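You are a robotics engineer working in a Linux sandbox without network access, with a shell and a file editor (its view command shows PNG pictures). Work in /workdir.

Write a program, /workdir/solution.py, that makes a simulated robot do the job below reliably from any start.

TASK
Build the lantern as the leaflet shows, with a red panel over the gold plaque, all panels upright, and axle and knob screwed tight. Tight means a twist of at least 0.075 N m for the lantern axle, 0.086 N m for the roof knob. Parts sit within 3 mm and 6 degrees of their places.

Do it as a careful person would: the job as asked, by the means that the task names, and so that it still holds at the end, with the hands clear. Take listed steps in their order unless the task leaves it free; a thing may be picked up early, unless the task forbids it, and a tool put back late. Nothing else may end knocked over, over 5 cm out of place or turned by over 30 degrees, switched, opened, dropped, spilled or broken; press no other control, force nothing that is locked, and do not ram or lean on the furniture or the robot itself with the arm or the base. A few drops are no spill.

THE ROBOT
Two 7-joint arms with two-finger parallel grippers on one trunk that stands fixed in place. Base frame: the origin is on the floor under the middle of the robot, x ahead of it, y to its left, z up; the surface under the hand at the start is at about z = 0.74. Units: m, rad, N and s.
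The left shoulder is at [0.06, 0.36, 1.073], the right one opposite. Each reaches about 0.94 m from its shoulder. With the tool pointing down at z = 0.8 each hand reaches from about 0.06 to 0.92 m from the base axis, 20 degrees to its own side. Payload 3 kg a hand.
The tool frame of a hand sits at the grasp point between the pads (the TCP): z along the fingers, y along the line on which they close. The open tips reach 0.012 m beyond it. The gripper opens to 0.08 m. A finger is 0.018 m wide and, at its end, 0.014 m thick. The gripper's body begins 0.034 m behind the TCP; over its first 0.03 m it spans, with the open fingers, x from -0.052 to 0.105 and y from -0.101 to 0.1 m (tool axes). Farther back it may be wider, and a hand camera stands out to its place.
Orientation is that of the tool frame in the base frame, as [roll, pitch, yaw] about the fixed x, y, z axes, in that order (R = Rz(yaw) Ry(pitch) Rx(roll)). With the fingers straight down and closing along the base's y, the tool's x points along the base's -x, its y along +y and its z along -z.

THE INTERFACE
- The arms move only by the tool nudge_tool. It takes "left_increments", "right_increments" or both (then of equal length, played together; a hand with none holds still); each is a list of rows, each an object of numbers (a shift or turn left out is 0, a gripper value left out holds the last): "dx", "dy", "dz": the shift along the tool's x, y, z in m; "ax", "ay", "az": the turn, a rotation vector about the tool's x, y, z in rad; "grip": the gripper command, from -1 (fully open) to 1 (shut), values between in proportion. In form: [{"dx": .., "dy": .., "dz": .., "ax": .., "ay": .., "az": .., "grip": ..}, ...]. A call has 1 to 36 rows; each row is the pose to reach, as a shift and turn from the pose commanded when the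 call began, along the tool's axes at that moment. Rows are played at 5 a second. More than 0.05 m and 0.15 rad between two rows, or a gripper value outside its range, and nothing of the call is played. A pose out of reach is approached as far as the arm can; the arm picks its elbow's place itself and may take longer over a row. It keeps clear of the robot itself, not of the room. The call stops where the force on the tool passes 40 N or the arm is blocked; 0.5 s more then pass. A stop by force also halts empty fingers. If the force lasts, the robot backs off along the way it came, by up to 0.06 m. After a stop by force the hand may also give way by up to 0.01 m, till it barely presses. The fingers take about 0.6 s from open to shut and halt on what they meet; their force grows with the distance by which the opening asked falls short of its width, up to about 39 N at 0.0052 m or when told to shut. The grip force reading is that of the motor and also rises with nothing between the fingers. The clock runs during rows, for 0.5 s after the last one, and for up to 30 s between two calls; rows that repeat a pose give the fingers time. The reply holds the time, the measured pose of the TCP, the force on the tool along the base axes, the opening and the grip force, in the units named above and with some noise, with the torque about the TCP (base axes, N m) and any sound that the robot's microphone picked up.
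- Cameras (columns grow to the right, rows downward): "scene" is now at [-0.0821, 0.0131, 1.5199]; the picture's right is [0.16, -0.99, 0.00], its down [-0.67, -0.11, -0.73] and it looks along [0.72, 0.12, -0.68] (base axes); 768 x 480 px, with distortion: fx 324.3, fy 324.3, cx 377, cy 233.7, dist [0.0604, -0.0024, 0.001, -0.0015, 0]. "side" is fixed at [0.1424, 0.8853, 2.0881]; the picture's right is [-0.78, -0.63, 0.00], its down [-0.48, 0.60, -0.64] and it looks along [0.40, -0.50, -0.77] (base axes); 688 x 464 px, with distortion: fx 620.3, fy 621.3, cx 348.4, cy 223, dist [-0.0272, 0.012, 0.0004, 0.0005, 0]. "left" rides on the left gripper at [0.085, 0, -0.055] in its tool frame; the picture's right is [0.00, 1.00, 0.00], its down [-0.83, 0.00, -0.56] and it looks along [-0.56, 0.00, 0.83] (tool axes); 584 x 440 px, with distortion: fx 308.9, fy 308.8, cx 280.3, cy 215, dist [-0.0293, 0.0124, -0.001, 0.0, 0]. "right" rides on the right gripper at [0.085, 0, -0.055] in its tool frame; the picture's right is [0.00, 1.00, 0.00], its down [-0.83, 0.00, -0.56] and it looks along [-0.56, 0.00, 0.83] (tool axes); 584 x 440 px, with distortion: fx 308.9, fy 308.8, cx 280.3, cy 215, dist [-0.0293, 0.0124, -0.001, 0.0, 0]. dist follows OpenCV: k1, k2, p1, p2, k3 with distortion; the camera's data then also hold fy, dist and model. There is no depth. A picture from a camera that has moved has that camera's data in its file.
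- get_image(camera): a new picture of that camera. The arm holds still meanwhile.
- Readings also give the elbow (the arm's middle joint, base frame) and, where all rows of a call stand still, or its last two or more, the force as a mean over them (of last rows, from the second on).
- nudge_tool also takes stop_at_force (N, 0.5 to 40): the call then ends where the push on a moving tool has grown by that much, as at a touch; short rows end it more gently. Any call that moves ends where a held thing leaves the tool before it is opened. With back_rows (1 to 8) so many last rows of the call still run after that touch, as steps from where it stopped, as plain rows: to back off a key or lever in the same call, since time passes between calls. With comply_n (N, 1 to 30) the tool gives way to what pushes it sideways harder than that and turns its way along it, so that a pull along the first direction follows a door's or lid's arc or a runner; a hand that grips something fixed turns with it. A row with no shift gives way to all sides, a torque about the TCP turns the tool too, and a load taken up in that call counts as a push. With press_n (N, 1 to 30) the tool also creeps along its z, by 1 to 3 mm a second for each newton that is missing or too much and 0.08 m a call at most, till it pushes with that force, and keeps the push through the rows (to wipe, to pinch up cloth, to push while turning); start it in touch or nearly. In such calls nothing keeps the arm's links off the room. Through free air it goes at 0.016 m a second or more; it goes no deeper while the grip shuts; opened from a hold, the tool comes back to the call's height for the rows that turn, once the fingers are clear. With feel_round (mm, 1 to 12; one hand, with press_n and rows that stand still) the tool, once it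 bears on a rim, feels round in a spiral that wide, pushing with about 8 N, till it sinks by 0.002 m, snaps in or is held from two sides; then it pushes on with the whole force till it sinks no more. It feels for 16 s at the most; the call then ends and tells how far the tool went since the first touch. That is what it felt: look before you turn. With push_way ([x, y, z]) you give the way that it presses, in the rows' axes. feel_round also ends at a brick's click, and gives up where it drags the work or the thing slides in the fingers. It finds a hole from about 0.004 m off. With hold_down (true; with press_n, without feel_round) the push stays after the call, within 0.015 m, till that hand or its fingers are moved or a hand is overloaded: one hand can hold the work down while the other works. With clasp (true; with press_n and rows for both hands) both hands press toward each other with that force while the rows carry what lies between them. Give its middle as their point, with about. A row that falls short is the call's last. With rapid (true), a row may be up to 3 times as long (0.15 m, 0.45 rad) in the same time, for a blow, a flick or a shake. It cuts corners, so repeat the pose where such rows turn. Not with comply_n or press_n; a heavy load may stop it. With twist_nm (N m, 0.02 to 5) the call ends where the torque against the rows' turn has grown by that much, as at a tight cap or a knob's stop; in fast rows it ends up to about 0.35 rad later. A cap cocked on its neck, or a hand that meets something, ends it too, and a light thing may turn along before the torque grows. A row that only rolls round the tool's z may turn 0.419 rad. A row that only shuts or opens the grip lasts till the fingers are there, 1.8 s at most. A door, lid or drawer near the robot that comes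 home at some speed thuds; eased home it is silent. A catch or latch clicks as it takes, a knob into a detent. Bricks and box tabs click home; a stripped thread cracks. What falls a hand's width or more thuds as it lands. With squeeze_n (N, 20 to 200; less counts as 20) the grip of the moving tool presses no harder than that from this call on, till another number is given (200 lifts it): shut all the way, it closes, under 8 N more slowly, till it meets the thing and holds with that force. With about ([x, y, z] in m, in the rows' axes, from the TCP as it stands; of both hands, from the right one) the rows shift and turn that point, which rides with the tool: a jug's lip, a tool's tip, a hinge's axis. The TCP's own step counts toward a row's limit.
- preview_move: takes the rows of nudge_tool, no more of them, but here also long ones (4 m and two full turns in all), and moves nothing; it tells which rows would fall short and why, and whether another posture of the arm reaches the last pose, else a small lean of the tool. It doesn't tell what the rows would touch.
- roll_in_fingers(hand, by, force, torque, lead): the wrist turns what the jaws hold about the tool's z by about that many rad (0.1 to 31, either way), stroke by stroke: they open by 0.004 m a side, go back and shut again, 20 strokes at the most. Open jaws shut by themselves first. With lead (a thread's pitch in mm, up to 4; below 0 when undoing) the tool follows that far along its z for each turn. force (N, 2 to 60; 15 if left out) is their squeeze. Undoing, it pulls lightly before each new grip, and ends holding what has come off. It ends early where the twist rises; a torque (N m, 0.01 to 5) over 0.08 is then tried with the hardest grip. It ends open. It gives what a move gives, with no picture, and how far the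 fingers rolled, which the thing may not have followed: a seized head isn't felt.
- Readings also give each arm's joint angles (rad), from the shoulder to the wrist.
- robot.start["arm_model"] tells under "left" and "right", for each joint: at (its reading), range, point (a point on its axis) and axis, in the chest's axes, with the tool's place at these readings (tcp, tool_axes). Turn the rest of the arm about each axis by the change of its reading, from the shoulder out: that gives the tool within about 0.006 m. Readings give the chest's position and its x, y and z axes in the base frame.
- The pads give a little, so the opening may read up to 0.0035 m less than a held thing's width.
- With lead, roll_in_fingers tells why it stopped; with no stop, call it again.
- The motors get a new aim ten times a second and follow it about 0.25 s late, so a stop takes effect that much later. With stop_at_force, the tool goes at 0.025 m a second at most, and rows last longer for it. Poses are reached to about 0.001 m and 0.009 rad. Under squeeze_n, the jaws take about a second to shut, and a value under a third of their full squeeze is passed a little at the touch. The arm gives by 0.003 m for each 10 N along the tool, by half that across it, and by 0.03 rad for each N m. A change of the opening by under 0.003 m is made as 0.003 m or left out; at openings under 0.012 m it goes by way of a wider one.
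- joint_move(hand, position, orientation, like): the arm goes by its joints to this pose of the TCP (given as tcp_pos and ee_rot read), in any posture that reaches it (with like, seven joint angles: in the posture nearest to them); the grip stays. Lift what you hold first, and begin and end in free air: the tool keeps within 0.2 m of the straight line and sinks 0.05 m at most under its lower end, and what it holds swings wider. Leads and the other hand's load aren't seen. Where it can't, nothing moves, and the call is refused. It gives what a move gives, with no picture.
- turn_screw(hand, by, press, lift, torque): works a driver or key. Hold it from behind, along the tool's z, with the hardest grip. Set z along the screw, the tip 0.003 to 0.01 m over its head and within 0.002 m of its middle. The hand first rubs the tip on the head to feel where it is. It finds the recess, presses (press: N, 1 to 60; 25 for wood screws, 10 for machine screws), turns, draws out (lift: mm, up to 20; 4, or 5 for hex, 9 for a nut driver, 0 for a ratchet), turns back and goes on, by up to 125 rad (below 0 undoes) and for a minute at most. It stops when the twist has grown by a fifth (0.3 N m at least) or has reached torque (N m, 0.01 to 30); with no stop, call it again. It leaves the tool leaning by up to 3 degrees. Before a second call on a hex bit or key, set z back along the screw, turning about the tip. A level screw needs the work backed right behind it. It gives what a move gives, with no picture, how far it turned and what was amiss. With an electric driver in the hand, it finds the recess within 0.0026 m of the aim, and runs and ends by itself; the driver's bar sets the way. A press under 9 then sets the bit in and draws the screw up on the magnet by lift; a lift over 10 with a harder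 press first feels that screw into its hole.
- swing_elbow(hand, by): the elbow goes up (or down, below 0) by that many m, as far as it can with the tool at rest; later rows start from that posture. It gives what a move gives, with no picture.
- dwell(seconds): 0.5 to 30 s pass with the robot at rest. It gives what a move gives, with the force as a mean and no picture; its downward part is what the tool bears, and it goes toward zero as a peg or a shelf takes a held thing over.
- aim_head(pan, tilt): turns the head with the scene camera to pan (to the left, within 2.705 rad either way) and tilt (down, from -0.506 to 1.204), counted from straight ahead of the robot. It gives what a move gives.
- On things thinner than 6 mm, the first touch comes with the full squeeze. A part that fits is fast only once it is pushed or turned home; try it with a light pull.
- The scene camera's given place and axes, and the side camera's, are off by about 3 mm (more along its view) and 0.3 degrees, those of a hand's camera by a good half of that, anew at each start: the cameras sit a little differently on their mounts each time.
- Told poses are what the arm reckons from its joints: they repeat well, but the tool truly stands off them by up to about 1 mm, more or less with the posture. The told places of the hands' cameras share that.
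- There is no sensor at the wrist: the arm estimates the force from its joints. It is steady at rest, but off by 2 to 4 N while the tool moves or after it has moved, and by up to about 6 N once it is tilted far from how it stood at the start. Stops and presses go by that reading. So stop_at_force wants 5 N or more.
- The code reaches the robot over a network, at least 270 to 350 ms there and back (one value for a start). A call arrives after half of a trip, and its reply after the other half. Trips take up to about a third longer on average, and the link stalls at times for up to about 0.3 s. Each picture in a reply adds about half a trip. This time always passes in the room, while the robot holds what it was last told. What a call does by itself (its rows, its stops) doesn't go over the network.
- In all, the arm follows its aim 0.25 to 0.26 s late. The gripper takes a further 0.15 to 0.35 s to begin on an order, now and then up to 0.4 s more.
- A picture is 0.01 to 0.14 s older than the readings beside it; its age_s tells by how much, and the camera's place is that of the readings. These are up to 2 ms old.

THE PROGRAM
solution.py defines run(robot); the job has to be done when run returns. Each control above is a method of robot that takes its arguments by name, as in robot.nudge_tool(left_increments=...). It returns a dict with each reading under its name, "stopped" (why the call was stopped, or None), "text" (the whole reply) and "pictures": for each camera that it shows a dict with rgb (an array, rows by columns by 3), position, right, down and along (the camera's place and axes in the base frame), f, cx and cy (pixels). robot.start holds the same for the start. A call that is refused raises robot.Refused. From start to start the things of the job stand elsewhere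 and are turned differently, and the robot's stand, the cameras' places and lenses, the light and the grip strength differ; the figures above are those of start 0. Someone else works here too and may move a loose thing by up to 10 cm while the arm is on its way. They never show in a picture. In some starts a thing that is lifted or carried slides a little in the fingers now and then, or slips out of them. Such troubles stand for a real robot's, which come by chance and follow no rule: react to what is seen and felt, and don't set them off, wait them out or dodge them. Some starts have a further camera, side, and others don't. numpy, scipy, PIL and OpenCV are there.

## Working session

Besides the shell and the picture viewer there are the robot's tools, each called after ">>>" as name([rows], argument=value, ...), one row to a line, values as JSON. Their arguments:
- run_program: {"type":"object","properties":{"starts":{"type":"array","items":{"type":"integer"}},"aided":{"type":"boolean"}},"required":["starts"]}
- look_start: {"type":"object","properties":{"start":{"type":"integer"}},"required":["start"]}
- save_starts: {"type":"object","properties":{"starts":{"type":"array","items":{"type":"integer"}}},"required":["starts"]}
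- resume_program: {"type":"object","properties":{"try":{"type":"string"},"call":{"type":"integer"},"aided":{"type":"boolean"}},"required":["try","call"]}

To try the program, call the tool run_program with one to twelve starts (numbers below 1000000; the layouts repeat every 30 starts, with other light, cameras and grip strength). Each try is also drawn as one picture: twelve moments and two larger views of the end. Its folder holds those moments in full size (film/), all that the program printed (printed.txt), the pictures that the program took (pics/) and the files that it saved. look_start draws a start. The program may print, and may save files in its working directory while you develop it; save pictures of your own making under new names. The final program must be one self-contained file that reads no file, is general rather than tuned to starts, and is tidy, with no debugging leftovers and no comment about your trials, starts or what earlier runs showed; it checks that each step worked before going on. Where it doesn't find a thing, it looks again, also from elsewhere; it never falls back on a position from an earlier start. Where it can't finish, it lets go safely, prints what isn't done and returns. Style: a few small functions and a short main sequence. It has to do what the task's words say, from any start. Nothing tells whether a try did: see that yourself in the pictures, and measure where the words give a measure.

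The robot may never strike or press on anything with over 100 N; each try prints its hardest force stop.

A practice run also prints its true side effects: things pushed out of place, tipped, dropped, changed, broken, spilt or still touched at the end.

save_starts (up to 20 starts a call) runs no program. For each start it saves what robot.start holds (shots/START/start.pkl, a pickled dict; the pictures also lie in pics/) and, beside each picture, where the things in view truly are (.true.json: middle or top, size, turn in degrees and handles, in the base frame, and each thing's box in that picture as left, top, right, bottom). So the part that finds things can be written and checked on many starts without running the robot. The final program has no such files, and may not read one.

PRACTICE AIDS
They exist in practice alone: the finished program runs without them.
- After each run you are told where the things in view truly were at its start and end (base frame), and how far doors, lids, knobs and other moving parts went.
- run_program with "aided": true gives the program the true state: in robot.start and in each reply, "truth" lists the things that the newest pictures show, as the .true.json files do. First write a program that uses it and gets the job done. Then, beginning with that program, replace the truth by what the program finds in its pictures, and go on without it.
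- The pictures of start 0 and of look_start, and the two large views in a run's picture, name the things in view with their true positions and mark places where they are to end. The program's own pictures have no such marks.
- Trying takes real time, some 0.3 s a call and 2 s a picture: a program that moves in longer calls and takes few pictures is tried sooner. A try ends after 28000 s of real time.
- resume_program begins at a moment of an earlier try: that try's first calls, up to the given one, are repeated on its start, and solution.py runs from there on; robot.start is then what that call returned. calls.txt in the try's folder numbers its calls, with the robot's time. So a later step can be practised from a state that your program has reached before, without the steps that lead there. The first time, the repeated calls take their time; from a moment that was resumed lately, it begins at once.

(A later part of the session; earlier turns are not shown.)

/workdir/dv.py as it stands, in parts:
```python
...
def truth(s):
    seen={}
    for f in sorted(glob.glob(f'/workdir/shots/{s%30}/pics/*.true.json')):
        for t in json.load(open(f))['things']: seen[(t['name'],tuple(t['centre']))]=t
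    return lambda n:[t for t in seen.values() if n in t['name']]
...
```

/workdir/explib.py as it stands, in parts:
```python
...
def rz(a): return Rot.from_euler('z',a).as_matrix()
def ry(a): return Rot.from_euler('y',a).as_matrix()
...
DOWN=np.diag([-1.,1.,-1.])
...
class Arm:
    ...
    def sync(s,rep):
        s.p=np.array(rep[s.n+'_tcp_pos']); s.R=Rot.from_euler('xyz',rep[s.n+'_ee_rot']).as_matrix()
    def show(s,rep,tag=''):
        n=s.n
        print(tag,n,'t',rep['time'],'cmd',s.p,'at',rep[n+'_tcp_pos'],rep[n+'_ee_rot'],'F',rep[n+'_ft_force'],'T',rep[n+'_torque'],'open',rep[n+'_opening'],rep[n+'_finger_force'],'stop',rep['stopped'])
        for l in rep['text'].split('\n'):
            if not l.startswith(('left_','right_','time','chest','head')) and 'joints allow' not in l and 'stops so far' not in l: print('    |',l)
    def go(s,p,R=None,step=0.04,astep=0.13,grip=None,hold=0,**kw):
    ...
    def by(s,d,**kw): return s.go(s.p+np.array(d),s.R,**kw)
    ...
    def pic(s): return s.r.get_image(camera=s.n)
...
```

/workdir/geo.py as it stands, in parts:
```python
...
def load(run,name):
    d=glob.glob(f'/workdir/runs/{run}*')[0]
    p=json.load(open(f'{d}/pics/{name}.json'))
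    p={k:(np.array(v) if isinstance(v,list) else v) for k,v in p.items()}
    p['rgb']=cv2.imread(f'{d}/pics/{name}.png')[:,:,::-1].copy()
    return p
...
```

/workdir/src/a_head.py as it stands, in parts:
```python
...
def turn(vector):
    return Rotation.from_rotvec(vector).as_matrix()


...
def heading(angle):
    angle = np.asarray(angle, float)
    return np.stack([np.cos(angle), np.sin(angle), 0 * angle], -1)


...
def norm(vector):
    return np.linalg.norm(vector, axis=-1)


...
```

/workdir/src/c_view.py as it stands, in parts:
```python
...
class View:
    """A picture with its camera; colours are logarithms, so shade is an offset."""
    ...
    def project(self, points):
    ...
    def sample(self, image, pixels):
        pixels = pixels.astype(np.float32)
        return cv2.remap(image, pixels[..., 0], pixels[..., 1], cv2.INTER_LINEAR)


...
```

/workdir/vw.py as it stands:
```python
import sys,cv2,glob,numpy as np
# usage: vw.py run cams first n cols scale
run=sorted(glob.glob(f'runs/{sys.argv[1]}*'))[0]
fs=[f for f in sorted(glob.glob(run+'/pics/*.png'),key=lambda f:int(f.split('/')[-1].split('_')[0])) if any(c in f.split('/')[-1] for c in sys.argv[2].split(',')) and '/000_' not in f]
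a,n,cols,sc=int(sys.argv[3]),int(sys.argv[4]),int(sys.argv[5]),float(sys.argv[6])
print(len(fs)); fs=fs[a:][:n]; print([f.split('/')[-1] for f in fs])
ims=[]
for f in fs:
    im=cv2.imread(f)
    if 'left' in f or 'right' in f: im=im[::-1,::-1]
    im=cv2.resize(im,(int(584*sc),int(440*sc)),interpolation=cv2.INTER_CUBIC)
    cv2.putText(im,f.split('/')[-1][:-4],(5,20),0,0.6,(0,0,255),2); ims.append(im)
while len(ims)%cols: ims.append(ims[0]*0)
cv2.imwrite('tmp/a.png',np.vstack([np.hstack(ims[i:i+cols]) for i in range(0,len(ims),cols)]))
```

View /workdir/tmp/a.png

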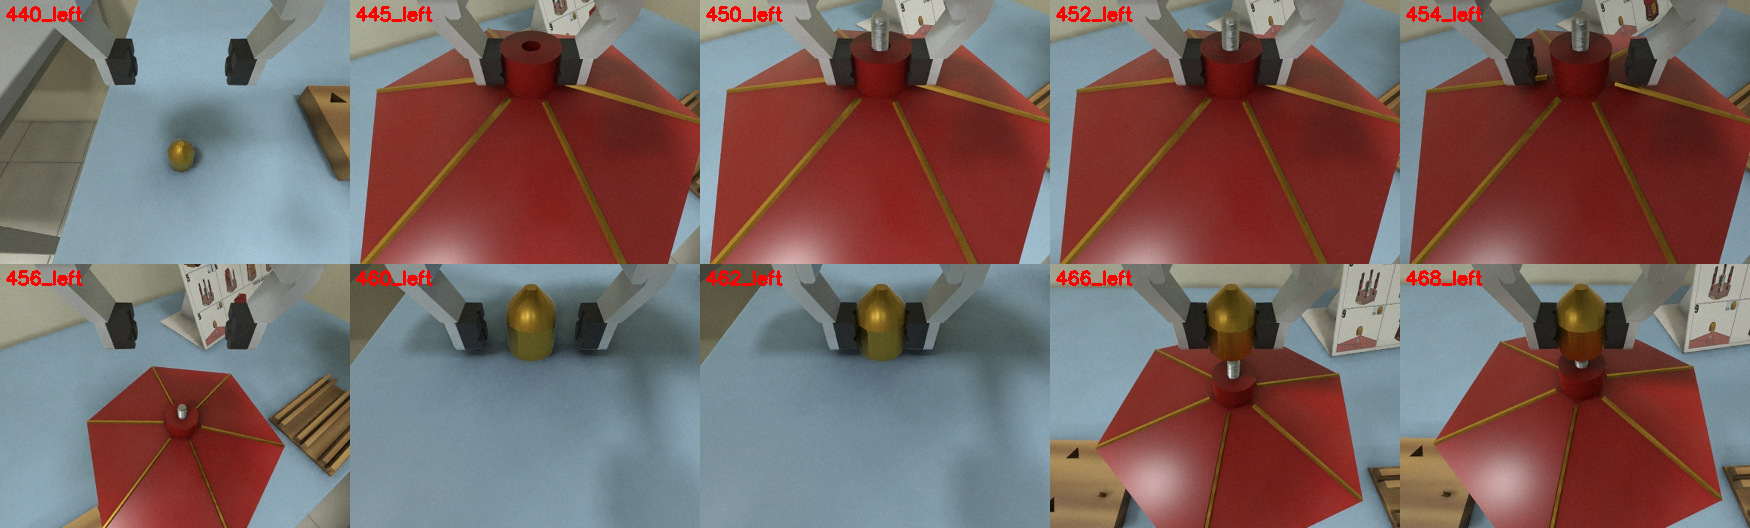

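View /workdir/runs/019_start4/film.png

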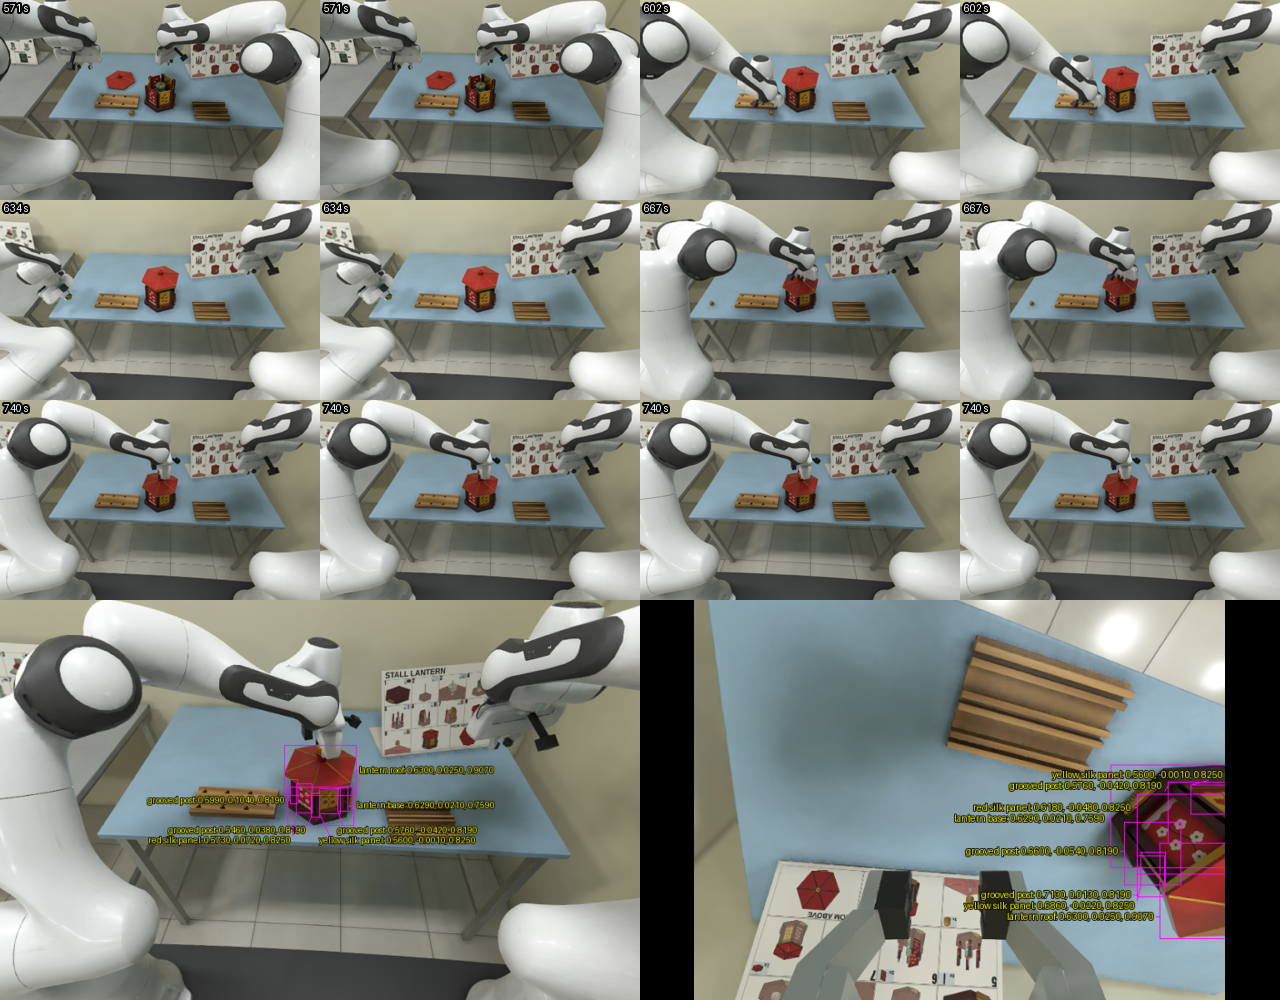

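```bash
cd /workdir && cat > e.py <<'EOF'
B=np.array([0.6295,0.0248,0]); BY=-0.157
def run(robot):
    L=Arm(robot,'left'); R=Arm(robot,'right')
    for i in range(12):
        try: rep=robot.roll_in_fingers(hand='left',by=6,lead=1.5,torque=0.15,force=60)
        except robot.Refused as e:
            print('REFUSED',e); rep=robot.dwell(seconds=0.5)
        L.sync(rep); L.show(rep); print(rep['left_joint angles']); L.pic()
        if rep['stopped']: break
EOF
cat explib.py e.py > solution.py
```

```text
(no output)
```

>>> resume_program(try="019_start4", call=419, aided=true)

```text
start 4: the program ran to its end; ended at 919 s after 16 calls; force stops 0; side effects: none; picture: runs/020_start4/film.png
truly, at the start (base frame, m): lantern base middle [0.632, 0.022, 0.759], turned 0.0 degrees; ring lamp middle [0.775, -0.132, 0.75], turned -168.0 degrees; carp drum middle [0.731, -0.318, 0.775], turned 178.0 degrees; grooved post middle [0.562, 0.405, 0.817], turned 0.0 degrees; grooved post middle [0.562, 0.33, 0.817], turned 0.0 degrees; grooved post middle [0.562, 0.255, 0.817], turned 0.0 degrees; grooved post middle [0.628, 0.405, 0.817], turned 0.0 degrees; grooved post middle [0.628, 0.33, 0.817], turned 0.0 degrees; grooved post middle [0.628, 0.255, 0.817], turned 0.0 degrees; red silk panel middle [0.499, -0.233, 0.809], turned -87.0 degrees; yellow silk panel middle [0.504, -0.343, 0.809], turned -87.0 degrees; red silk panel middle [0.55, -0.23, 0.809], turned -87.0 degrees; yellow silk panel middle [0.556, -0.34, 0.809], turned -87.0 degrees; red silk panel middle [0.602, -0.228, 0.809], turned -87.0 degrees; yellow silk panel middle [0.603, -0.338, 0.809], turned -87.0 degrees; lantern roof middle [0.809, 0.328, 0.767], turned 24.0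 degrees
truly, at the end (base frame, m): lantern base middle [0.629, 0.022, 0.759], turned -9.0 degrees; grooved post middle [0.683, 0.092, 0.819], turned 51.0 degrees; grooved post middle [0.577, -0.04, 0.819], turned -9.0 degrees; grooved post middle [0.661, -0.053, 0.819], turned -68.0 degrees; grooved post middle [0.599, 0.105, 0.819], turned -9.0 degrees; grooved post middle [0.546, 0.039, 0.819], turned -69.0 degrees; grooved post middle [0.714, 0.014, 0.819], turned -9.0 degrees; red silk panel middle [0.618, -0.047, 0.825], turned 172.0 degrees; yellow silk panel middle [0.642, 0.098, 0.825], turned 171.0 degrees; red silk panel middle [0.699, 0.053, 0.825], turned -69.0 degrees; yellow silk panel middle [0.561, 0.0, 0.825], turned -69.0 degrees; red silk panel middle [0.574, 0.073, 0.825], turned -129.0 degrees; yellow silk panel middle [0.687, -0.021, 0.825], turned -129.0 degrees; lantern roof middle [0.63, 0.026, 0.907], turned -10.0 degrees; roof knob middle [0.63, 0.026, 0.951], turned -45.0 degrees; panel comb middle [0.549, -0.285, 0.752], turned -88.0 degrees
 left t 715.7 cmd [0.6302 0.025  0.9623] at [0.6302, 0.025, 0.9623] [3.138, -0.007, 0.279] F [0.4, 0.6, 0.9] T [-0.37, 0.06, 0.02] open 0.0385 0.0 stop None
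    | fingers rolled: 6.004
    | strokes: 3
[-0.023, 0.538, 0.644, 1.726, -0.379, 0.997, -2.1]
 left t 746.2 cmd [0.63   0.0251 0.9612] at [0.63, 0.0251, 0.9612] [3.135, -0.005, 0.558] F [-0.7, -0.1, 0.2] T [-0.1, -0.07, 0.16] open 0.0385 0.1 stop None
    | fingers rolled: 6.004
    | strokes: 3
[0.042, 0.513, 0.565, 1.737, -0.325, 0.977, -1.854]
 left t 777.2 cmd [0.6294 0.025  0.9602] at [0.6294, 0.025, 0.9602] [3.128, -0.007, 0.833] F [0.7, 0.9, -0.8] T [-0.23, 0.17, 0.04] open 0.0381 0.0 stop None
    | fingers rolled: 6.004
    | strokes: 4
[0.094, 0.496, 0.503, 1.745, -0.288, 0.958, -1.599]
 left t 808.4 cmd [0.6301 0.0254 0.9594] at [0.6301, 0.0254, 0.9594] [3.119, -0.002, 1.109] F [2.5, 0.7, -0.5] T [-0.26, 0.37, 0.03] open 0.0381 0.0 stop None
    | fingers rolled: 6.004
    | strokes: 4
[0.14, 0.482, 0.447, 1.754, -0.255, 0.941, -1.344]
 left t 839.6 cmd [0.6299 0.0259 0.9583] at [0.6299, 0.0259, 0.9583] [3.115, 0.0, 1.389] F [1.0, -0.1, -0.9] T [-0.17, 0.09, 0.03] open 0.0381 0.0 stop None
    | fingers rolled: 6.004
    | strokes: 4
[0.185, 0.471, 0.393, 1.759, -0.23, 0.93, -1.077]
 left t 870.8 cmd [0.6299 0.0259 0.9579] at [0.6299, 0.0259, 0.9579] [3.103, 0.007, 1.672] F [0.6, 0.3, 1.6] T [-0.21, 0.06, 0.09] open 0.0381 0.0 stop None
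    | fingers rolled: 6.004
    | strokes: 4
[0.23, 0.459, 0.342, 1.772, -0.213, 0.911, -0.805]
 left t 901.9 cmd [0.6296 0.0263 0.9573] at [0.6296, 0.0263, 0.9573] [3.096, 0.014, 1.953] F [-0.3, 0.4, -0.1] T [-0.14, 0.04, 0.02] open 0.0381 0.1 stop None
    | fingers rolled: 6.004
    | strokes: 4
[0.276, 0.452, 0.291, 1.777, -0.197, 0.902, -0.531]
 left t 918.8 cmd [0.6298 0.0258 0.9577] at [0.6298, 0.0258, 0.9577] [3.103, 0.016, 2.011] F [0.2, -0.5, -0.1] T [-0.21, 0.07, 0.04] open 0.0381 0.0 stop the twist at the wrist rose to the torque asked for
    | fingers rolled: 0.716
    | strokes: 2
    | stopped: the twist at the wrist rose to the torque asked for
[0.281, 0.452, 0.284, 1.772, -0.187, 0.908, -0.48]
```

```bash
cd /workdir && python3 vw.py 020 left,scene 0 8 4 0.75
```

```text
9
['470_left.png', '472_left.png', '475_left.png', '477_left.png', '480_left.png', '482_left.png', '485_left.png', '487_left.png']
```

View /workdir/tmp/a.png

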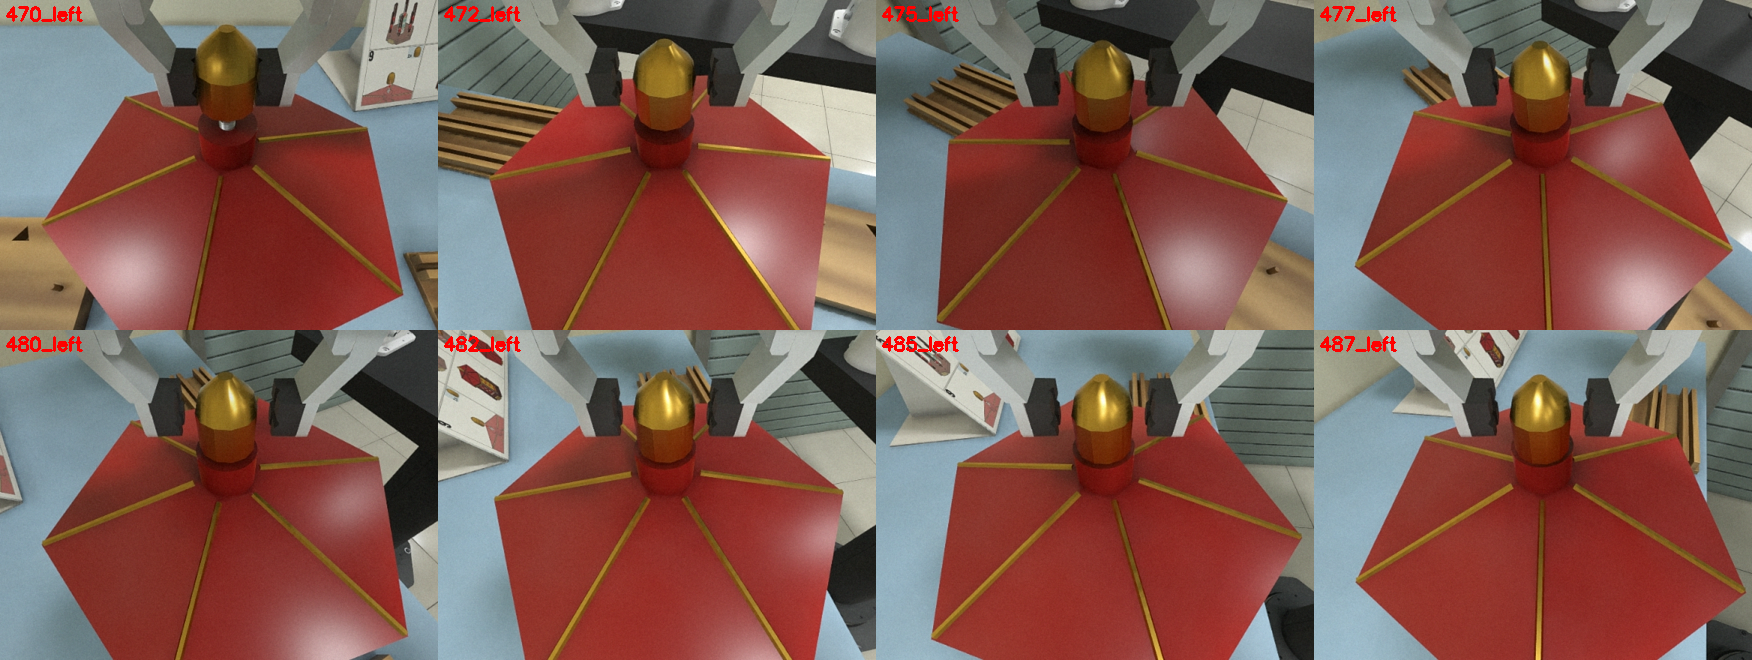

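```bash
cd /workdir
tail -1 runs/020_start4/calls.txt; cat > e.py <<'EOF'
def run(robot):
    L=Arm(robot,'left'); R=Arm(robot,'right')
    if robot.start['time']>100:
        L.go([0.63,0.0258,0.952],rz(2.011-np.pi)@DOWN,hold=2)
        for t in (0.2,0.26,0.33,0.42,0.55):
            print('torque',t)
            try: rep=robot.roll_in_fingers(hand='left',by=2,lead=1.5,torque=t,force=60)
            except robot.Refused as e:
                print('REFUSED',e); rep=robot.dwell(seconds=0.5)
            L.sync(rep); L.show(rep); L.pic()
        return
    b=np.array([0.886,0.033,0]); d=np.array([0.06,0.36,0])-b; d/=np.linalg.norm(d); az=np.arctan2(-d[1],-d[0])
    p=b+0.055*d; Q=rz(az)@ry(-0.55)@DOWN
    L.go([L.p[0],L.p[1],1.1]); L.go(p+0.1*d+[0,0,1.08],Q,grip=1); L.go(p+[0,0,0.82]); L.pic()
    L.go(p+[0,0,0.77],step=0.005,stop_at_force=6); L.pic()
    for f in (0.003,0.003,0.003):
        L.by([0,0,-f],hold=1); L.by([-0.02,0,0],step=0.008,hold=1); L.pic()
    L.by([0,0,0.05])
EOF
cat explib.py e.py > solution.py
```

```text
435 919.1 s get_image
```

>>> run_program(starts=[22], aided=true)

```text
start 22: the program ran to its end; ended at 25 s after 16 calls; force stops 0; side effects: none; picture: runs/021_start22/film.png
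truly, at the start (base frame, m): lantern base middle [0.886, 0.033, 0.759], turned 17.0 degrees; ring lamp middle [0.667, 0.025, 0.75], turned -179.0 degrees; carp drum middle [0.64, -0.047, 0.775], turned -89.0 degrees; grooved post middle [0.626, 0.452, 0.817], turned 0.0 degrees; grooved post middle [0.626, 0.377, 0.817], turned 0.0 degrees; grooved post middle [0.625, 0.302, 0.817], turned 0.0 degrees; grooved post middle [0.692, 0.452, 0.817], turned 0.0 degrees; grooved post middle [0.692, 0.377, 0.817], turned 0.0 degrees; grooved post middle [0.691, 0.302, 0.817], turned 0.0 degrees; red silk panel middle [0.714, -0.2, 0.809], turned -114.0 degrees; yellow silk panel middle [0.668, -0.301, 0.809], turned -114.0 degrees; red silk panel middle [0.761, -0.222, 0.809], turned -114.0 degrees; yellow silk panel middle [0.716, -0.322, 0.809], turned -114.0 degrees; red silk panel middle [0.808, -0.243, 0.809], turned -114.0 degrees; yellow silk panel middle [0.759, -0.341, 0.809], turned -114.0 degrees; lantern roof middle [0.905, 0.318, 0.767], turned 1.0 degrees
truly, at the end (base frame, m): lantern base middle [0.838, 0.039, 0.759], turned 23.0 degrees; ring lamp middle [0.667, 0.025, 0.75], turned -179.0 degrees; carp drum middle [0.64, -0.047, 0.775], turned -89.0 degrees; grooved post middle [0.626, 0.452, 0.817], turned 0.0 degrees; grooved post middle [0.626, 0.377, 0.817], turned 0.0 degrees; grooved post middle [0.625, 0.302, 0.817], turned 0.0 degrees; grooved post middle [0.692, 0.452, 0.817], turned 0.0 degrees; grooved post middle [0.692, 0.377, 0.817], turned 0.0 degrees; grooved post middle [0.691, 0.302, 0.817], turned 0.0 degrees; red silk panel middle [0.714, -0.2, 0.809], turned -114.0 degrees; yellow silk panel middle [0.668, -0.301, 0.809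], turned -114.0 degrees; red silk panel middle [0.761, -0.222, 0.809], turned -114.0 degrees; yellow silk panel middle [0.716, -0.322, 0.809], turned -114.0 degrees; red silk panel middle [0.808, -0.243, 0.809], turned -114.0 degrees; yellow silk panel middle [0.759, -0.341, 0.809], turned -114.0 degrees; lantern roof middle [0.905, 0.318, 0.767], turned 1.0 degrees
 left t 1.3 cmd [0.3217 0.6886 1.1   ] at [0.3213, 0.6879, 1.0998] [3.142, 0.0, -3.141] F [2.8, -0.6, -1.4] T [0.12, 0.17, -0.04] open 0.0801 0.1 stop None
 left t 6.7 cmd [0.7419 0.0901 1.08  ] at [0.7413, 0.0913, 1.0794] [3.141, 0.553, 2.761] F [0.4, -1.8, 0.7] T [0.18, -0.07, -0.03] open 0.0 20.9 stop None
 left t 9.6 cmd [0.8349 0.0532 0.82  ] at [0.8343, 0.0529, 0.8207] [3.141, 0.55, 2.763] F [1.8, -1.3, 1.0] T [0.18, 0.33, -0.12] open 0.0 21.2 stop None
 left t 12.9 cmd [0.8349 0.0532 0.77  ] at [0.8338, 0.0526, 0.7794] [3.141, 0.55, 2.763] F [1.0, -0.8, 1.9] T [0.15, 0.11, -0.02] open 0.0 20.9 stop stopped in row 10 (left hand): the force on the tool changed by as much as was asked; the commanded pose now lies on the row's line, as far along as the tool got
    | stopped in row 10 (left hand): the force on the tool changed by as much as was asked; the commanded pose now lies on the row's line, as far along as the tool got
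 left t 14.7 cmd [0.8349 0.0532 0.7764] at [0.8353, 0.0526, 0.7791] [3.141, 0.553, 2.763] F [0.3, -0.8, 5.5] T [0.08, 0.13, 0.02] open 0.0 21.2 stop None
 left t 16.3 cmd [0.8149 0.0532 0.7764] at [0.8155, 0.0538, 0.7793] [3.14, 0.555, 2.763] F [3.2, 0.1, 3.6] T [0.3, -0.01, 0.05] open 0.0 21.4 stop None
 left t 18.0 cmd [0.8149 0.0532 0.7734] at [0.8155, 0.0537, 0.7793] [3.14, 0.555, 2.763] F [0.1, 1.5, 8.3] T [0.32, 0.05, 0.05] open 0.0 21.3 stop None
 left t 19.7 cmd [0.7949 0.0532 0.7734] at [0.7964, 0.0532, 0.7794] [3.142, 0.558, 2.763] F [4.0, -0.2, 8.2] T [0.18, -0.01, 0.01] open 0.0 20.9 stop None
 left t 21.3 cmd [0.7949 0.0532 0.7704] at [0.7963, 0.0532, 0.7794] [3.141, 0.56, 2.761] F [1.8, 1.0, 13.0] T [0.2, 0.04, 0.02] open 0.0 21.0 stop None
 left t 22.9 cmd [0.7749 0.0532 0.7704] at [0.7783, 0.053, 0.7793] [3.141, 0.564, 2.763] F [6.6, -1.6, 12.4] T [0.34, 0.16, 0.0] open 0.0 21.0 stop None
 left t 24.6 cmd [0.7749 0.0532 0.8204] at [0.774, 0.0527, 0.8192] [-3.142, 0.549, 2.763] F [0.6, -1.2, -0.4] T [0.08, -0.12, 0.01] open 0.0 21.3 stop None
```

>>> resume_program(try="020_start4", call=435, aided=true)

```text
start 4: the program ran to its end; ended at 999 s after 11 calls; force stops 0; side effects: none; picture: runs/022_start4/film.png
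truly, at the start (base frame, m): lantern base middle [0.632, 0.022, 0.759], turned 0.0 degrees; ring lamp middle [0.775, -0.132, 0.75], turned -168.0 degrees; carp drum middle [0.731, -0.318, 0.775], turned 178.0 degrees; grooved post middle [0.562, 0.405, 0.817], turned 0.0 degrees; grooved post middle [0.562, 0.33, 0.817], turned 0.0 degrees; grooved post middle [0.562, 0.255, 0.817], turned 0.0 degrees; grooved post middle [0.628, 0.405, 0.817], turned 0.0 degrees; grooved post middle [0.628, 0.33, 0.817], turned 0.0 degrees; grooved post middle [0.628, 0.255, 0.817], turned 0.0 degrees; red silk panel middle [0.499, -0.233, 0.809], turned -87.0 degrees; yellow silk panel middle [0.504, -0.343, 0.809], turned -87.0 degrees; red silk panel middle [0.55, -0.23, 0.809], turned -87.0 degrees; yellow silk panel middle [0.556, -0.34, 0.809], turned -87.0 degrees; red silk panel middle [0.602, -0.228, 0.809], turned -87.0 degrees; yellow silk panel middle [0.603, -0.338, 0.809], turned -87.0 degrees; lantern roof middle [0.809, 0.328, 0.767], turned 24.0 degrees
truly, at the end (base frame, m): lantern base middle [0.626, 0.027, 0.759], turned -93.0 degrees; grooved post middle [0.701, -0.02, 0.819], turned -33.0 degrees; grooved post middle [0.559, 0.073, 0.819], turned -93.0 degrees; grooved post middle [0.555, -0.012, 0.819], turned -153.0 degrees; grooved post middle [0.706, 0.064, 0.819], turned -93.0 degrees; grooved post middle [0.636, 0.111, 0.819], turned -154.0 degrees; grooved post middle [0.626, -0.058, 0.819], turned -93.0 degrees; red silk panel middle [0.556, 0.03, 0.825], turned 87.0 degrees; yellow silk panel middle [0.704, 0.022, 0.825], turned 87.0 degrees; red silk panel middle [0.665, -0.039, 0.825], turned -153.0 degrees; yellow silk panel middle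 [0.596, 0.092, 0.825], turned -154.0 degrees; yellow silk panel middle [0.591, -0.036, 0.825], turned 147.0 degrees; lantern roof middle [0.63, 0.026, 0.907], turned -95.0 degrees; roof knob middle [0.63, 0.026, 0.951], turned 165.0 degrees; panel comb middle [0.549, -0.285, 0.752], turned -88.0 degrees; post block middle [0.595, 0.298, 0.758], turned -90.0 degrees
 left t 920.8 cmd [0.63   0.0258 0.952 ] at [0.6294, 0.0262, 0.9519] [-3.14, -0.002, 2.011] F [2.4, 1.9, -0.2] T [-0.39, 0.38, 0.04] open 0.0381 0.0 stop None
torque 0.2
 left t 933.9 cmd [0.6295 0.026  0.9521] at [0.6295, 0.026, 0.9521] [3.141, -0.002, 1.862] F [-0.5, 0.2, 0.9] T [-0.31, 0.02, 0.1] open 0.0381 0.0 stop the twist at the wrist rose to the torque asked for
    | fingers rolled: 0.017
    | strokes: 2
    | stopped: the twist at the wrist rose to the torque asked for
torque 0.26
 left t 947.8 cmd [0.6295 0.026  0.9521] at [0.6295, 0.026, 0.9521] [3.142, -0.002, 1.637] F [0.6, -0.4, -1.3] T [-0.2, 0.14, 0.12] open 0.0381 0.2 stop the twist at the wrist rose to the torque asked for
    | fingers rolled: 0.035
    | strokes: 2
    | stopped: the twist at the wrist rose to the torque asked for
torque 0.33
 left t 962.1 cmd [0.6295 0.026  0.9521] at [0.6295, 0.026, 0.9521] [-3.142, -0.004, 1.324] F [0.3, -0.5, 0.7] T [-0.1, 0.06, -0.03] open 0.0381 0.1 stop the twist at the wrist rose to the torque asked for
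    | fingers rolled: 0.017
    | strokes: 2
    | stopped: the twist at the wrist rose to the torque asked for
torque 0.42
 left t 971.8 cmd [0.6298 0.0265 0.9515] at [0.6298, 0.0265, 0.9515] [-3.14, 0.002, -0.681] F [0.1, 0.0, -0.5] T [-0.09, 0.06, 0.03] open 0.0381 0.1 stop None
    | fingers rolled: 2.007
    | strokes: 2
torque 0.55
 left t 997.9 cmd [0.6295 0.0268 0.9512] at [0.6295, 0.0268, 0.9512] [3.141, -0.008, -0.555] F [-0.5, 0.1, 0.6] T [-0.2, -0.02, 0.11] open 0.0385 0.2 stop None
    | fingers rolled: 2.007
    | strokes: 3
```

```bash
cd /workdir
for r in 010 016 017 019 020; do d=$(ls -d runs/${r}*); echo $d $(stat -c %y $d/solution.py | cut -c12-19) $(stat -c %y $d/film.png | cut -c12-19) $(ls -t $d/pics | tail -1 | xargs -I{} stat -c %y $d/pics/{} | cut -c12-19); done
cat > tmp/t3.py <<'EOF'
exec(open('dv.py').read())
import pickle
def rectd(P,c,yaw,h):
    l=(P-c)@turn(yaw*Z)[:2,:2]; return norm(np.maximum(abs(l)-h,0))
gx,gy=np.meshgrid(np.arange(0.35,1.1,0.0025),np.arange(-0.9,0.9,0.0025),indexing='ij'); G=np.stack([gx,gy],-1)
out={}
for s in range(30):
    st=pickle.load(open(f'shots/{s}/start.pkl','rb')); v=View(st['pictures']['scene'])
    c=v.sample(v.colour,v.project(np.dstack([G,0*gx+0.74])))
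    b=c[...,2]-c[...,0]; T=truth(s); bc=np.array(T('base')[0]['centre'][:2])
    thr=(np.percentile(b[(abs(gy-bc[1])<0.6)&(gx>0.6)],75)+np.median(b[gx<0.38]))/2
    m=(b>thr); prof=m[:,abs(gy[0]-bc[1])<0.6].mean(1); edge_x=gx[np.argmax(prof>0.35),0]+0.02
    yy=gy[0][m[(gx[:,0]>edge_x)&(gx[:,0]<edge_x+0.06)].mean(0)>0.5]
    po=np.array([t['centre'][:2] for t in T('post')]); py=np.radians(T('post')[0]['yaw']); pc=po.mean(0)+turn(py*Z)[:2,:2]@[0,-0.0325]
    pa=np.array([t['centre'][:2] for t in T('panel')]); ay=np.radians(T('panel')[0]['yaw'])
    clear=np.minimum(rectd(G,pc,py,[0.056,0.134]),rectd(G,pa.mean(0),ay,[0.1,0.069]))
    clear=np.minimum(clear,norm(G-T('roof')[0]['centre'][:2])-0.112)
    dl,dr=norm(G-[0.06,0.36]),norm(G-[0.06,-0.36])
    res=[]
    for cl,eg in((0.125,0.095),(0.118,0.085)):
        cost=np.where((clear>cl)&(gx>edge_x+eg),np.maximum(dl,dr),9); i=np.unravel_index(cost.argmin(),cost.shape); res.append((G[i].round(3).tolist(),round(dl[i],3),round(dr[i],3)))
    print(s,len(po),len(pa),'edge',round(edge_x,3),yy.min().round(2),yy.max().round(2),'yaw',T('base')[0]['yaw'],*res)
EOF
python3 tmp/t3.py | sed 's/np.float64//g'
```

```text
runs/010_start4 00:12:49 00:00:00 00:00:00
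runs/016_start4 01:51:21 00:00:00 00:00:00
runs/017_start4 02:01:36 00:00:00 00:00:00
runs/019_start4 02:40:57 00:00:00 00:00:00
runs/020_start4 03:04:51 00:00:00 00:00:00
0 6 6 edge 0.563 -0.58 0.77 yaw -101.0 ([0.66, 0.037], (0.681), (0.72)) ([0.65, 0.03], (0.676), (0.707))
1 6 6 edge 0.473 -0.73 0.62 yaw -175.0 ([0.57, -0.03], (0.642), (0.607)) ([0.56, -0.025], (0.631), (0.602))
2 6 6 edge 0.47 -0.72 0.64 yaw -96.0 ([0.565, -0.015], (0.629), (0.612)) ([0.555, -0.008], (0.617), (0.608))
3 6 6 edge 0.47 -0.63 0.73 yaw -82.0 ([0.565, -0.0], (0.62), (0.62)) ([0.555, -0.0], (0.612), (0.612))
4 6 6 edge 0.463 -0.68 0.67 yaw 0.0 ([0.56, -0.0], (0.616), (0.616)) ([0.55, -0.0], (0.608), (0.608))
5 6 6 edge 0.473 -0.58 0.79 yaw -85.0 ([0.57, 0.117], (0.565), (0.699)) ([0.56, 0.11], (0.559), (0.686))
6 6 6 edge 0.52 -0.74 0.62 yaw -176.0 ([0.615, -0.0], (0.662), (0.662)) ([0.605, -0.0], (0.653), (0.653))
7 6 6 edge 0.465 -0.67 0.67 yaw 155.0 ([0.56, -0.0], (0.616), (0.616)) ([0.55, -0.0], (0.608), (0.608))
8 6 6 edge 0.51 -0.72 0.64 yaw 90.0 ([0.605, -0.0], (0.653), (0.653)) ([0.595, -0.0], (0.645), (0.645))
9 6 6 edge 0.478 -0.73 0.63 yaw 169.0 ([0.573, -0.07], (0.669), (0.589)) ([0.563, -0.065], (0.658), (0.583))
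10 6 6 edge 0.465 -0.63 0.73 yaw 2.0 ([0.56, -0.0], (0.616), (0.616)) ([0.55, -0.0], (0.608), (0.608))
11 6 6 edge 0.52 -0.74 0.62 yaw -90.0 ([0.615, -0.0], (0.662), (0.662)) ([0.605, -0.0], (0.653), (0.653))
12 6 6 edge 0.468 -0.68 0.68 yaw 89.0 ([0.563, -0.0], (0.618), (0.618)) ([0.553, -0.0], (0.61), (0.61))
13 6 6 edge 0.473 -0.64 0.73 yaw -101.0 ([0.57, -0.0], (0.624), (0.624)) ([0.56, -0.0], (0.616), (0.616))
14 6 6 edge 0.52 -0.63 0.73 yaw -89.0 ([0.615, -0.0], (0.662), (0.662)) ([0.605, -0.0], (0.653), (0.653))
15 6 6 edge 0.468 -0.63 0.73 yaw -86.0 ([0.563, 0.007], (0.614), (0.623)) ([0.553, -0.0], (0.61), (0.61))
16 6 6 edge 0.515 -0.69 0.67 yaw -98.0 ([0.61, -0.0], (0.657), (0.657)) ([0.6, -0.0], (0.649), (0.649))
17 6 6 edge 0.46 -0.77 0.58 yaw -89.0 ([0.555, -0.023], (0.626), (0.599)) ([0.545, -0.013], (0.612), (0.597))
18 6 6 edge 0.513 -0.63 0.73 yaw -1.0 ([0.608, -0.0], (0.655), (0.655)) ([0.598, -0.0], (0.647), (0.647))
19 6 6 edge 0.573 -0.63 0.74 yaw -80.0 ([0.67, -0.0], (0.708), (0.708)) ([0.66, -0.0], (0.7), (0.7))
20 6 6 edge 0.463 -0.73 0.62 yaw 175.0 ([0.56, -0.068], (0.658), (0.579)) ([0.55, -0.06], (0.645), (0.575))
21 6 6 edge 0.463 -0.67 0.68 yaw -97.0 ([0.56, -0.0], (0.616), (0.616)) ([0.55, -0.0], (0.608), (0.608))
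22 6 6 edge 0.558 -0.62 0.72 yaw 17.0 ([0.653, -0.0], (0.693), (0.693)) ([0.643, -0.0], (0.685), (0.685))
23 6 6 edge 0.468 -0.63 0.73 yaw 8.0 ([0.563, -0.0], (0.618), (0.618)) ([0.553, -0.0], (0.61), (0.61))
24 6 6 edge 0.463 -0.72 0.62 yaw 114.0 ([0.56, -0.003], (0.618), (0.615)) ([0.55, -0.0], (0.608), (0.608))
25 6 6 edge 0.46 -0.68 0.68 yaw -112.0 ([0.555, -0.0], (0.612), (0.612)) ([0.545, -0.0], (0.604), (0.604))
26 6 6 edge 0.465 -0.78 0.57 yaw -177.0 ([0.56, -0.033], (0.636), (0.598)) ([0.55, -0.025], (0.623), (0.594))
27 6 6 edge 0.468 -0.59 0.78 yaw 0.0 ([0.563, 0.027], (0.603), (0.635)) ([0.553, 0.005], (0.607), (0.613))
28 6 6 edge 0.47 -0.7 0.68 yaw -97.0 ([0.565, -0.0], (0.62), (0.62)) ([0.555, -0.0], (0.612), (0.612))
29 6 6 edge 0.468 -0.9 0.73 yaw 93.0 ([0.563, -0.0], (0.618), (0.618)) ([0.553, -0.0], (0.61), (0.61))
```

```bash
cd /workdir && cat > tmp/t4.py <<'EOF'
exec(open('dv.py').read())
import pickle
gx,gy=np.meshgrid(np.arange(0.55,0.95,0.01),np.arange(-0.6,0.6,0.01),indexing='ij'); G=np.dstack([gx,gy,0*gx+0.74])
cols=dict(table=(255,160,80),base=(40,40,140),post=(0,0,0),roof=(0,0,255),red=(200,0,255),yellow=(0,220,255),rack=(60,140,200),lamp=(160,160,160),drum=(120,170,0),plaque=(0,255,0))
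A=np.full((900,1800,3),255,np.uint8)
for k in np.arange(-3,3.1,0.5):
    cv2.line(A,(int(350+k*250),0),(int(350+k*250),899),(230,230,230)) if k<2.1 else 0; cv2.line(A,(0,int(150-k*250)),(1799,int(150-k*250)),(230,230,230)); cv2.line(A,(int(1500+k*200),0),(int(1500+k*200),899),(230,230,230))
cv2.line(A,(350,0),(350,899),(0,0,0)); cv2.line(A,(1500,0),(1500,899),(0,0,0)); cv2.line(A,(0,150),(1799,150),(0,0,0))
ims=[]
for s in range(30):
    st=pickle.load(open(f'shots/{s}/start.pkl','rb')); T=truth(s)
    for cam,p in st['pictures'].items():
        if cam=='side': continue
        v=View(p); q=v.project(G); h,w=v.free.shape
        ok=(q[...,0]>0)&(q[...,0]<w-1)&(q[...,1]>0)&(q[...,1]<h-1)
        c=v.sample(v.colour,q)[ok]
        if len(c)<300: continue
        b=c[:,2]-c[:,0]; tab=np.median(c[b>np.percentile(b,90)-0.2],0)
        if s in(19,0,7,12): print(s,cam,np.exp(tab).round()-12)
        P={}
        b=T('base')[0]; bc=np.array(b['centre']); P['base']=at(bc,0.764)+0.05*heading(np.arange(8)*0.8); P['plaque']=[at(bc,0.759)+0.0955*heading(np.radians(b['yaw']-90))]
        P['table']=at(bc,0.74)+0.125*heading(np.arange(8)*0.8)
        P['post']=[at(t['centre'],0.86) for t in T('post')[:3]]
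        P['rack']=[at(np.mean([t['centre'] for t in T('post')],0),0.76)+[0,-0.13,0]]
        r=T('roof')[0]; P['roof']=at(r['centre'],0.765)+0.06*heading(np.radians(r['yaw']+30)+np.arange(6)*PI/3)
        P['red']=[at(t['centre'],0.864) for t in T('red')]; P['yellow']=[at(t['centre'],0.864) for t in T('yellow')]
        P['lamp']=at(T('lamp')[0]['centre'],0.758)+0.013*heading(np.arange(3)*2.1); P['drum']=[at(T('drum')[0]['centre'],0.765),at(T('drum')[0]['centre'],0.79)]
        for n,pts in P.items():
            for u in v.project(np.array(pts)):
                if 0<u[0]<w-1 and 0<u[1]<h-1:
                    c=v.colour[int(round(u[1])),int(round(u[0]))]-tab
                    cv2.circle(A,(int(350+(c[0]-c[1])*250),int(150-(c[2]-c[1])*250)),2,cols[n],-1 if cam!='scene' else 1)
                    cv2.circle(A,(int(1500+c[1]*200),int(150-(c[2]-c[0])*250)),2,cols[n],-1 if cam!='scene' else 1)
for i,(n,c) in enumerate(cols.items()): cv2.putText(A,n,(10,500+25*i),0,0.7,c,2)
cv2.imwrite('tmp/a.png',A)
EOF
python3 tmp/t4.py
```

```text
0 scene [132. 156. 164.]
0 right [127. 157. 170.]
0 left [147. 176. 192.]
7 scene [114. 141. 155.]
7 right [123. 152. 152.]
7 left [134. 156. 166.]
12 scene [135. 159. 170.]
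12 right [136. 165. 180.]
12 left [128. 152. 164.]
19 scene [177. 208. 220.]
19 right [148. 163. 166.]
19 left [143. 171. 186.]
```

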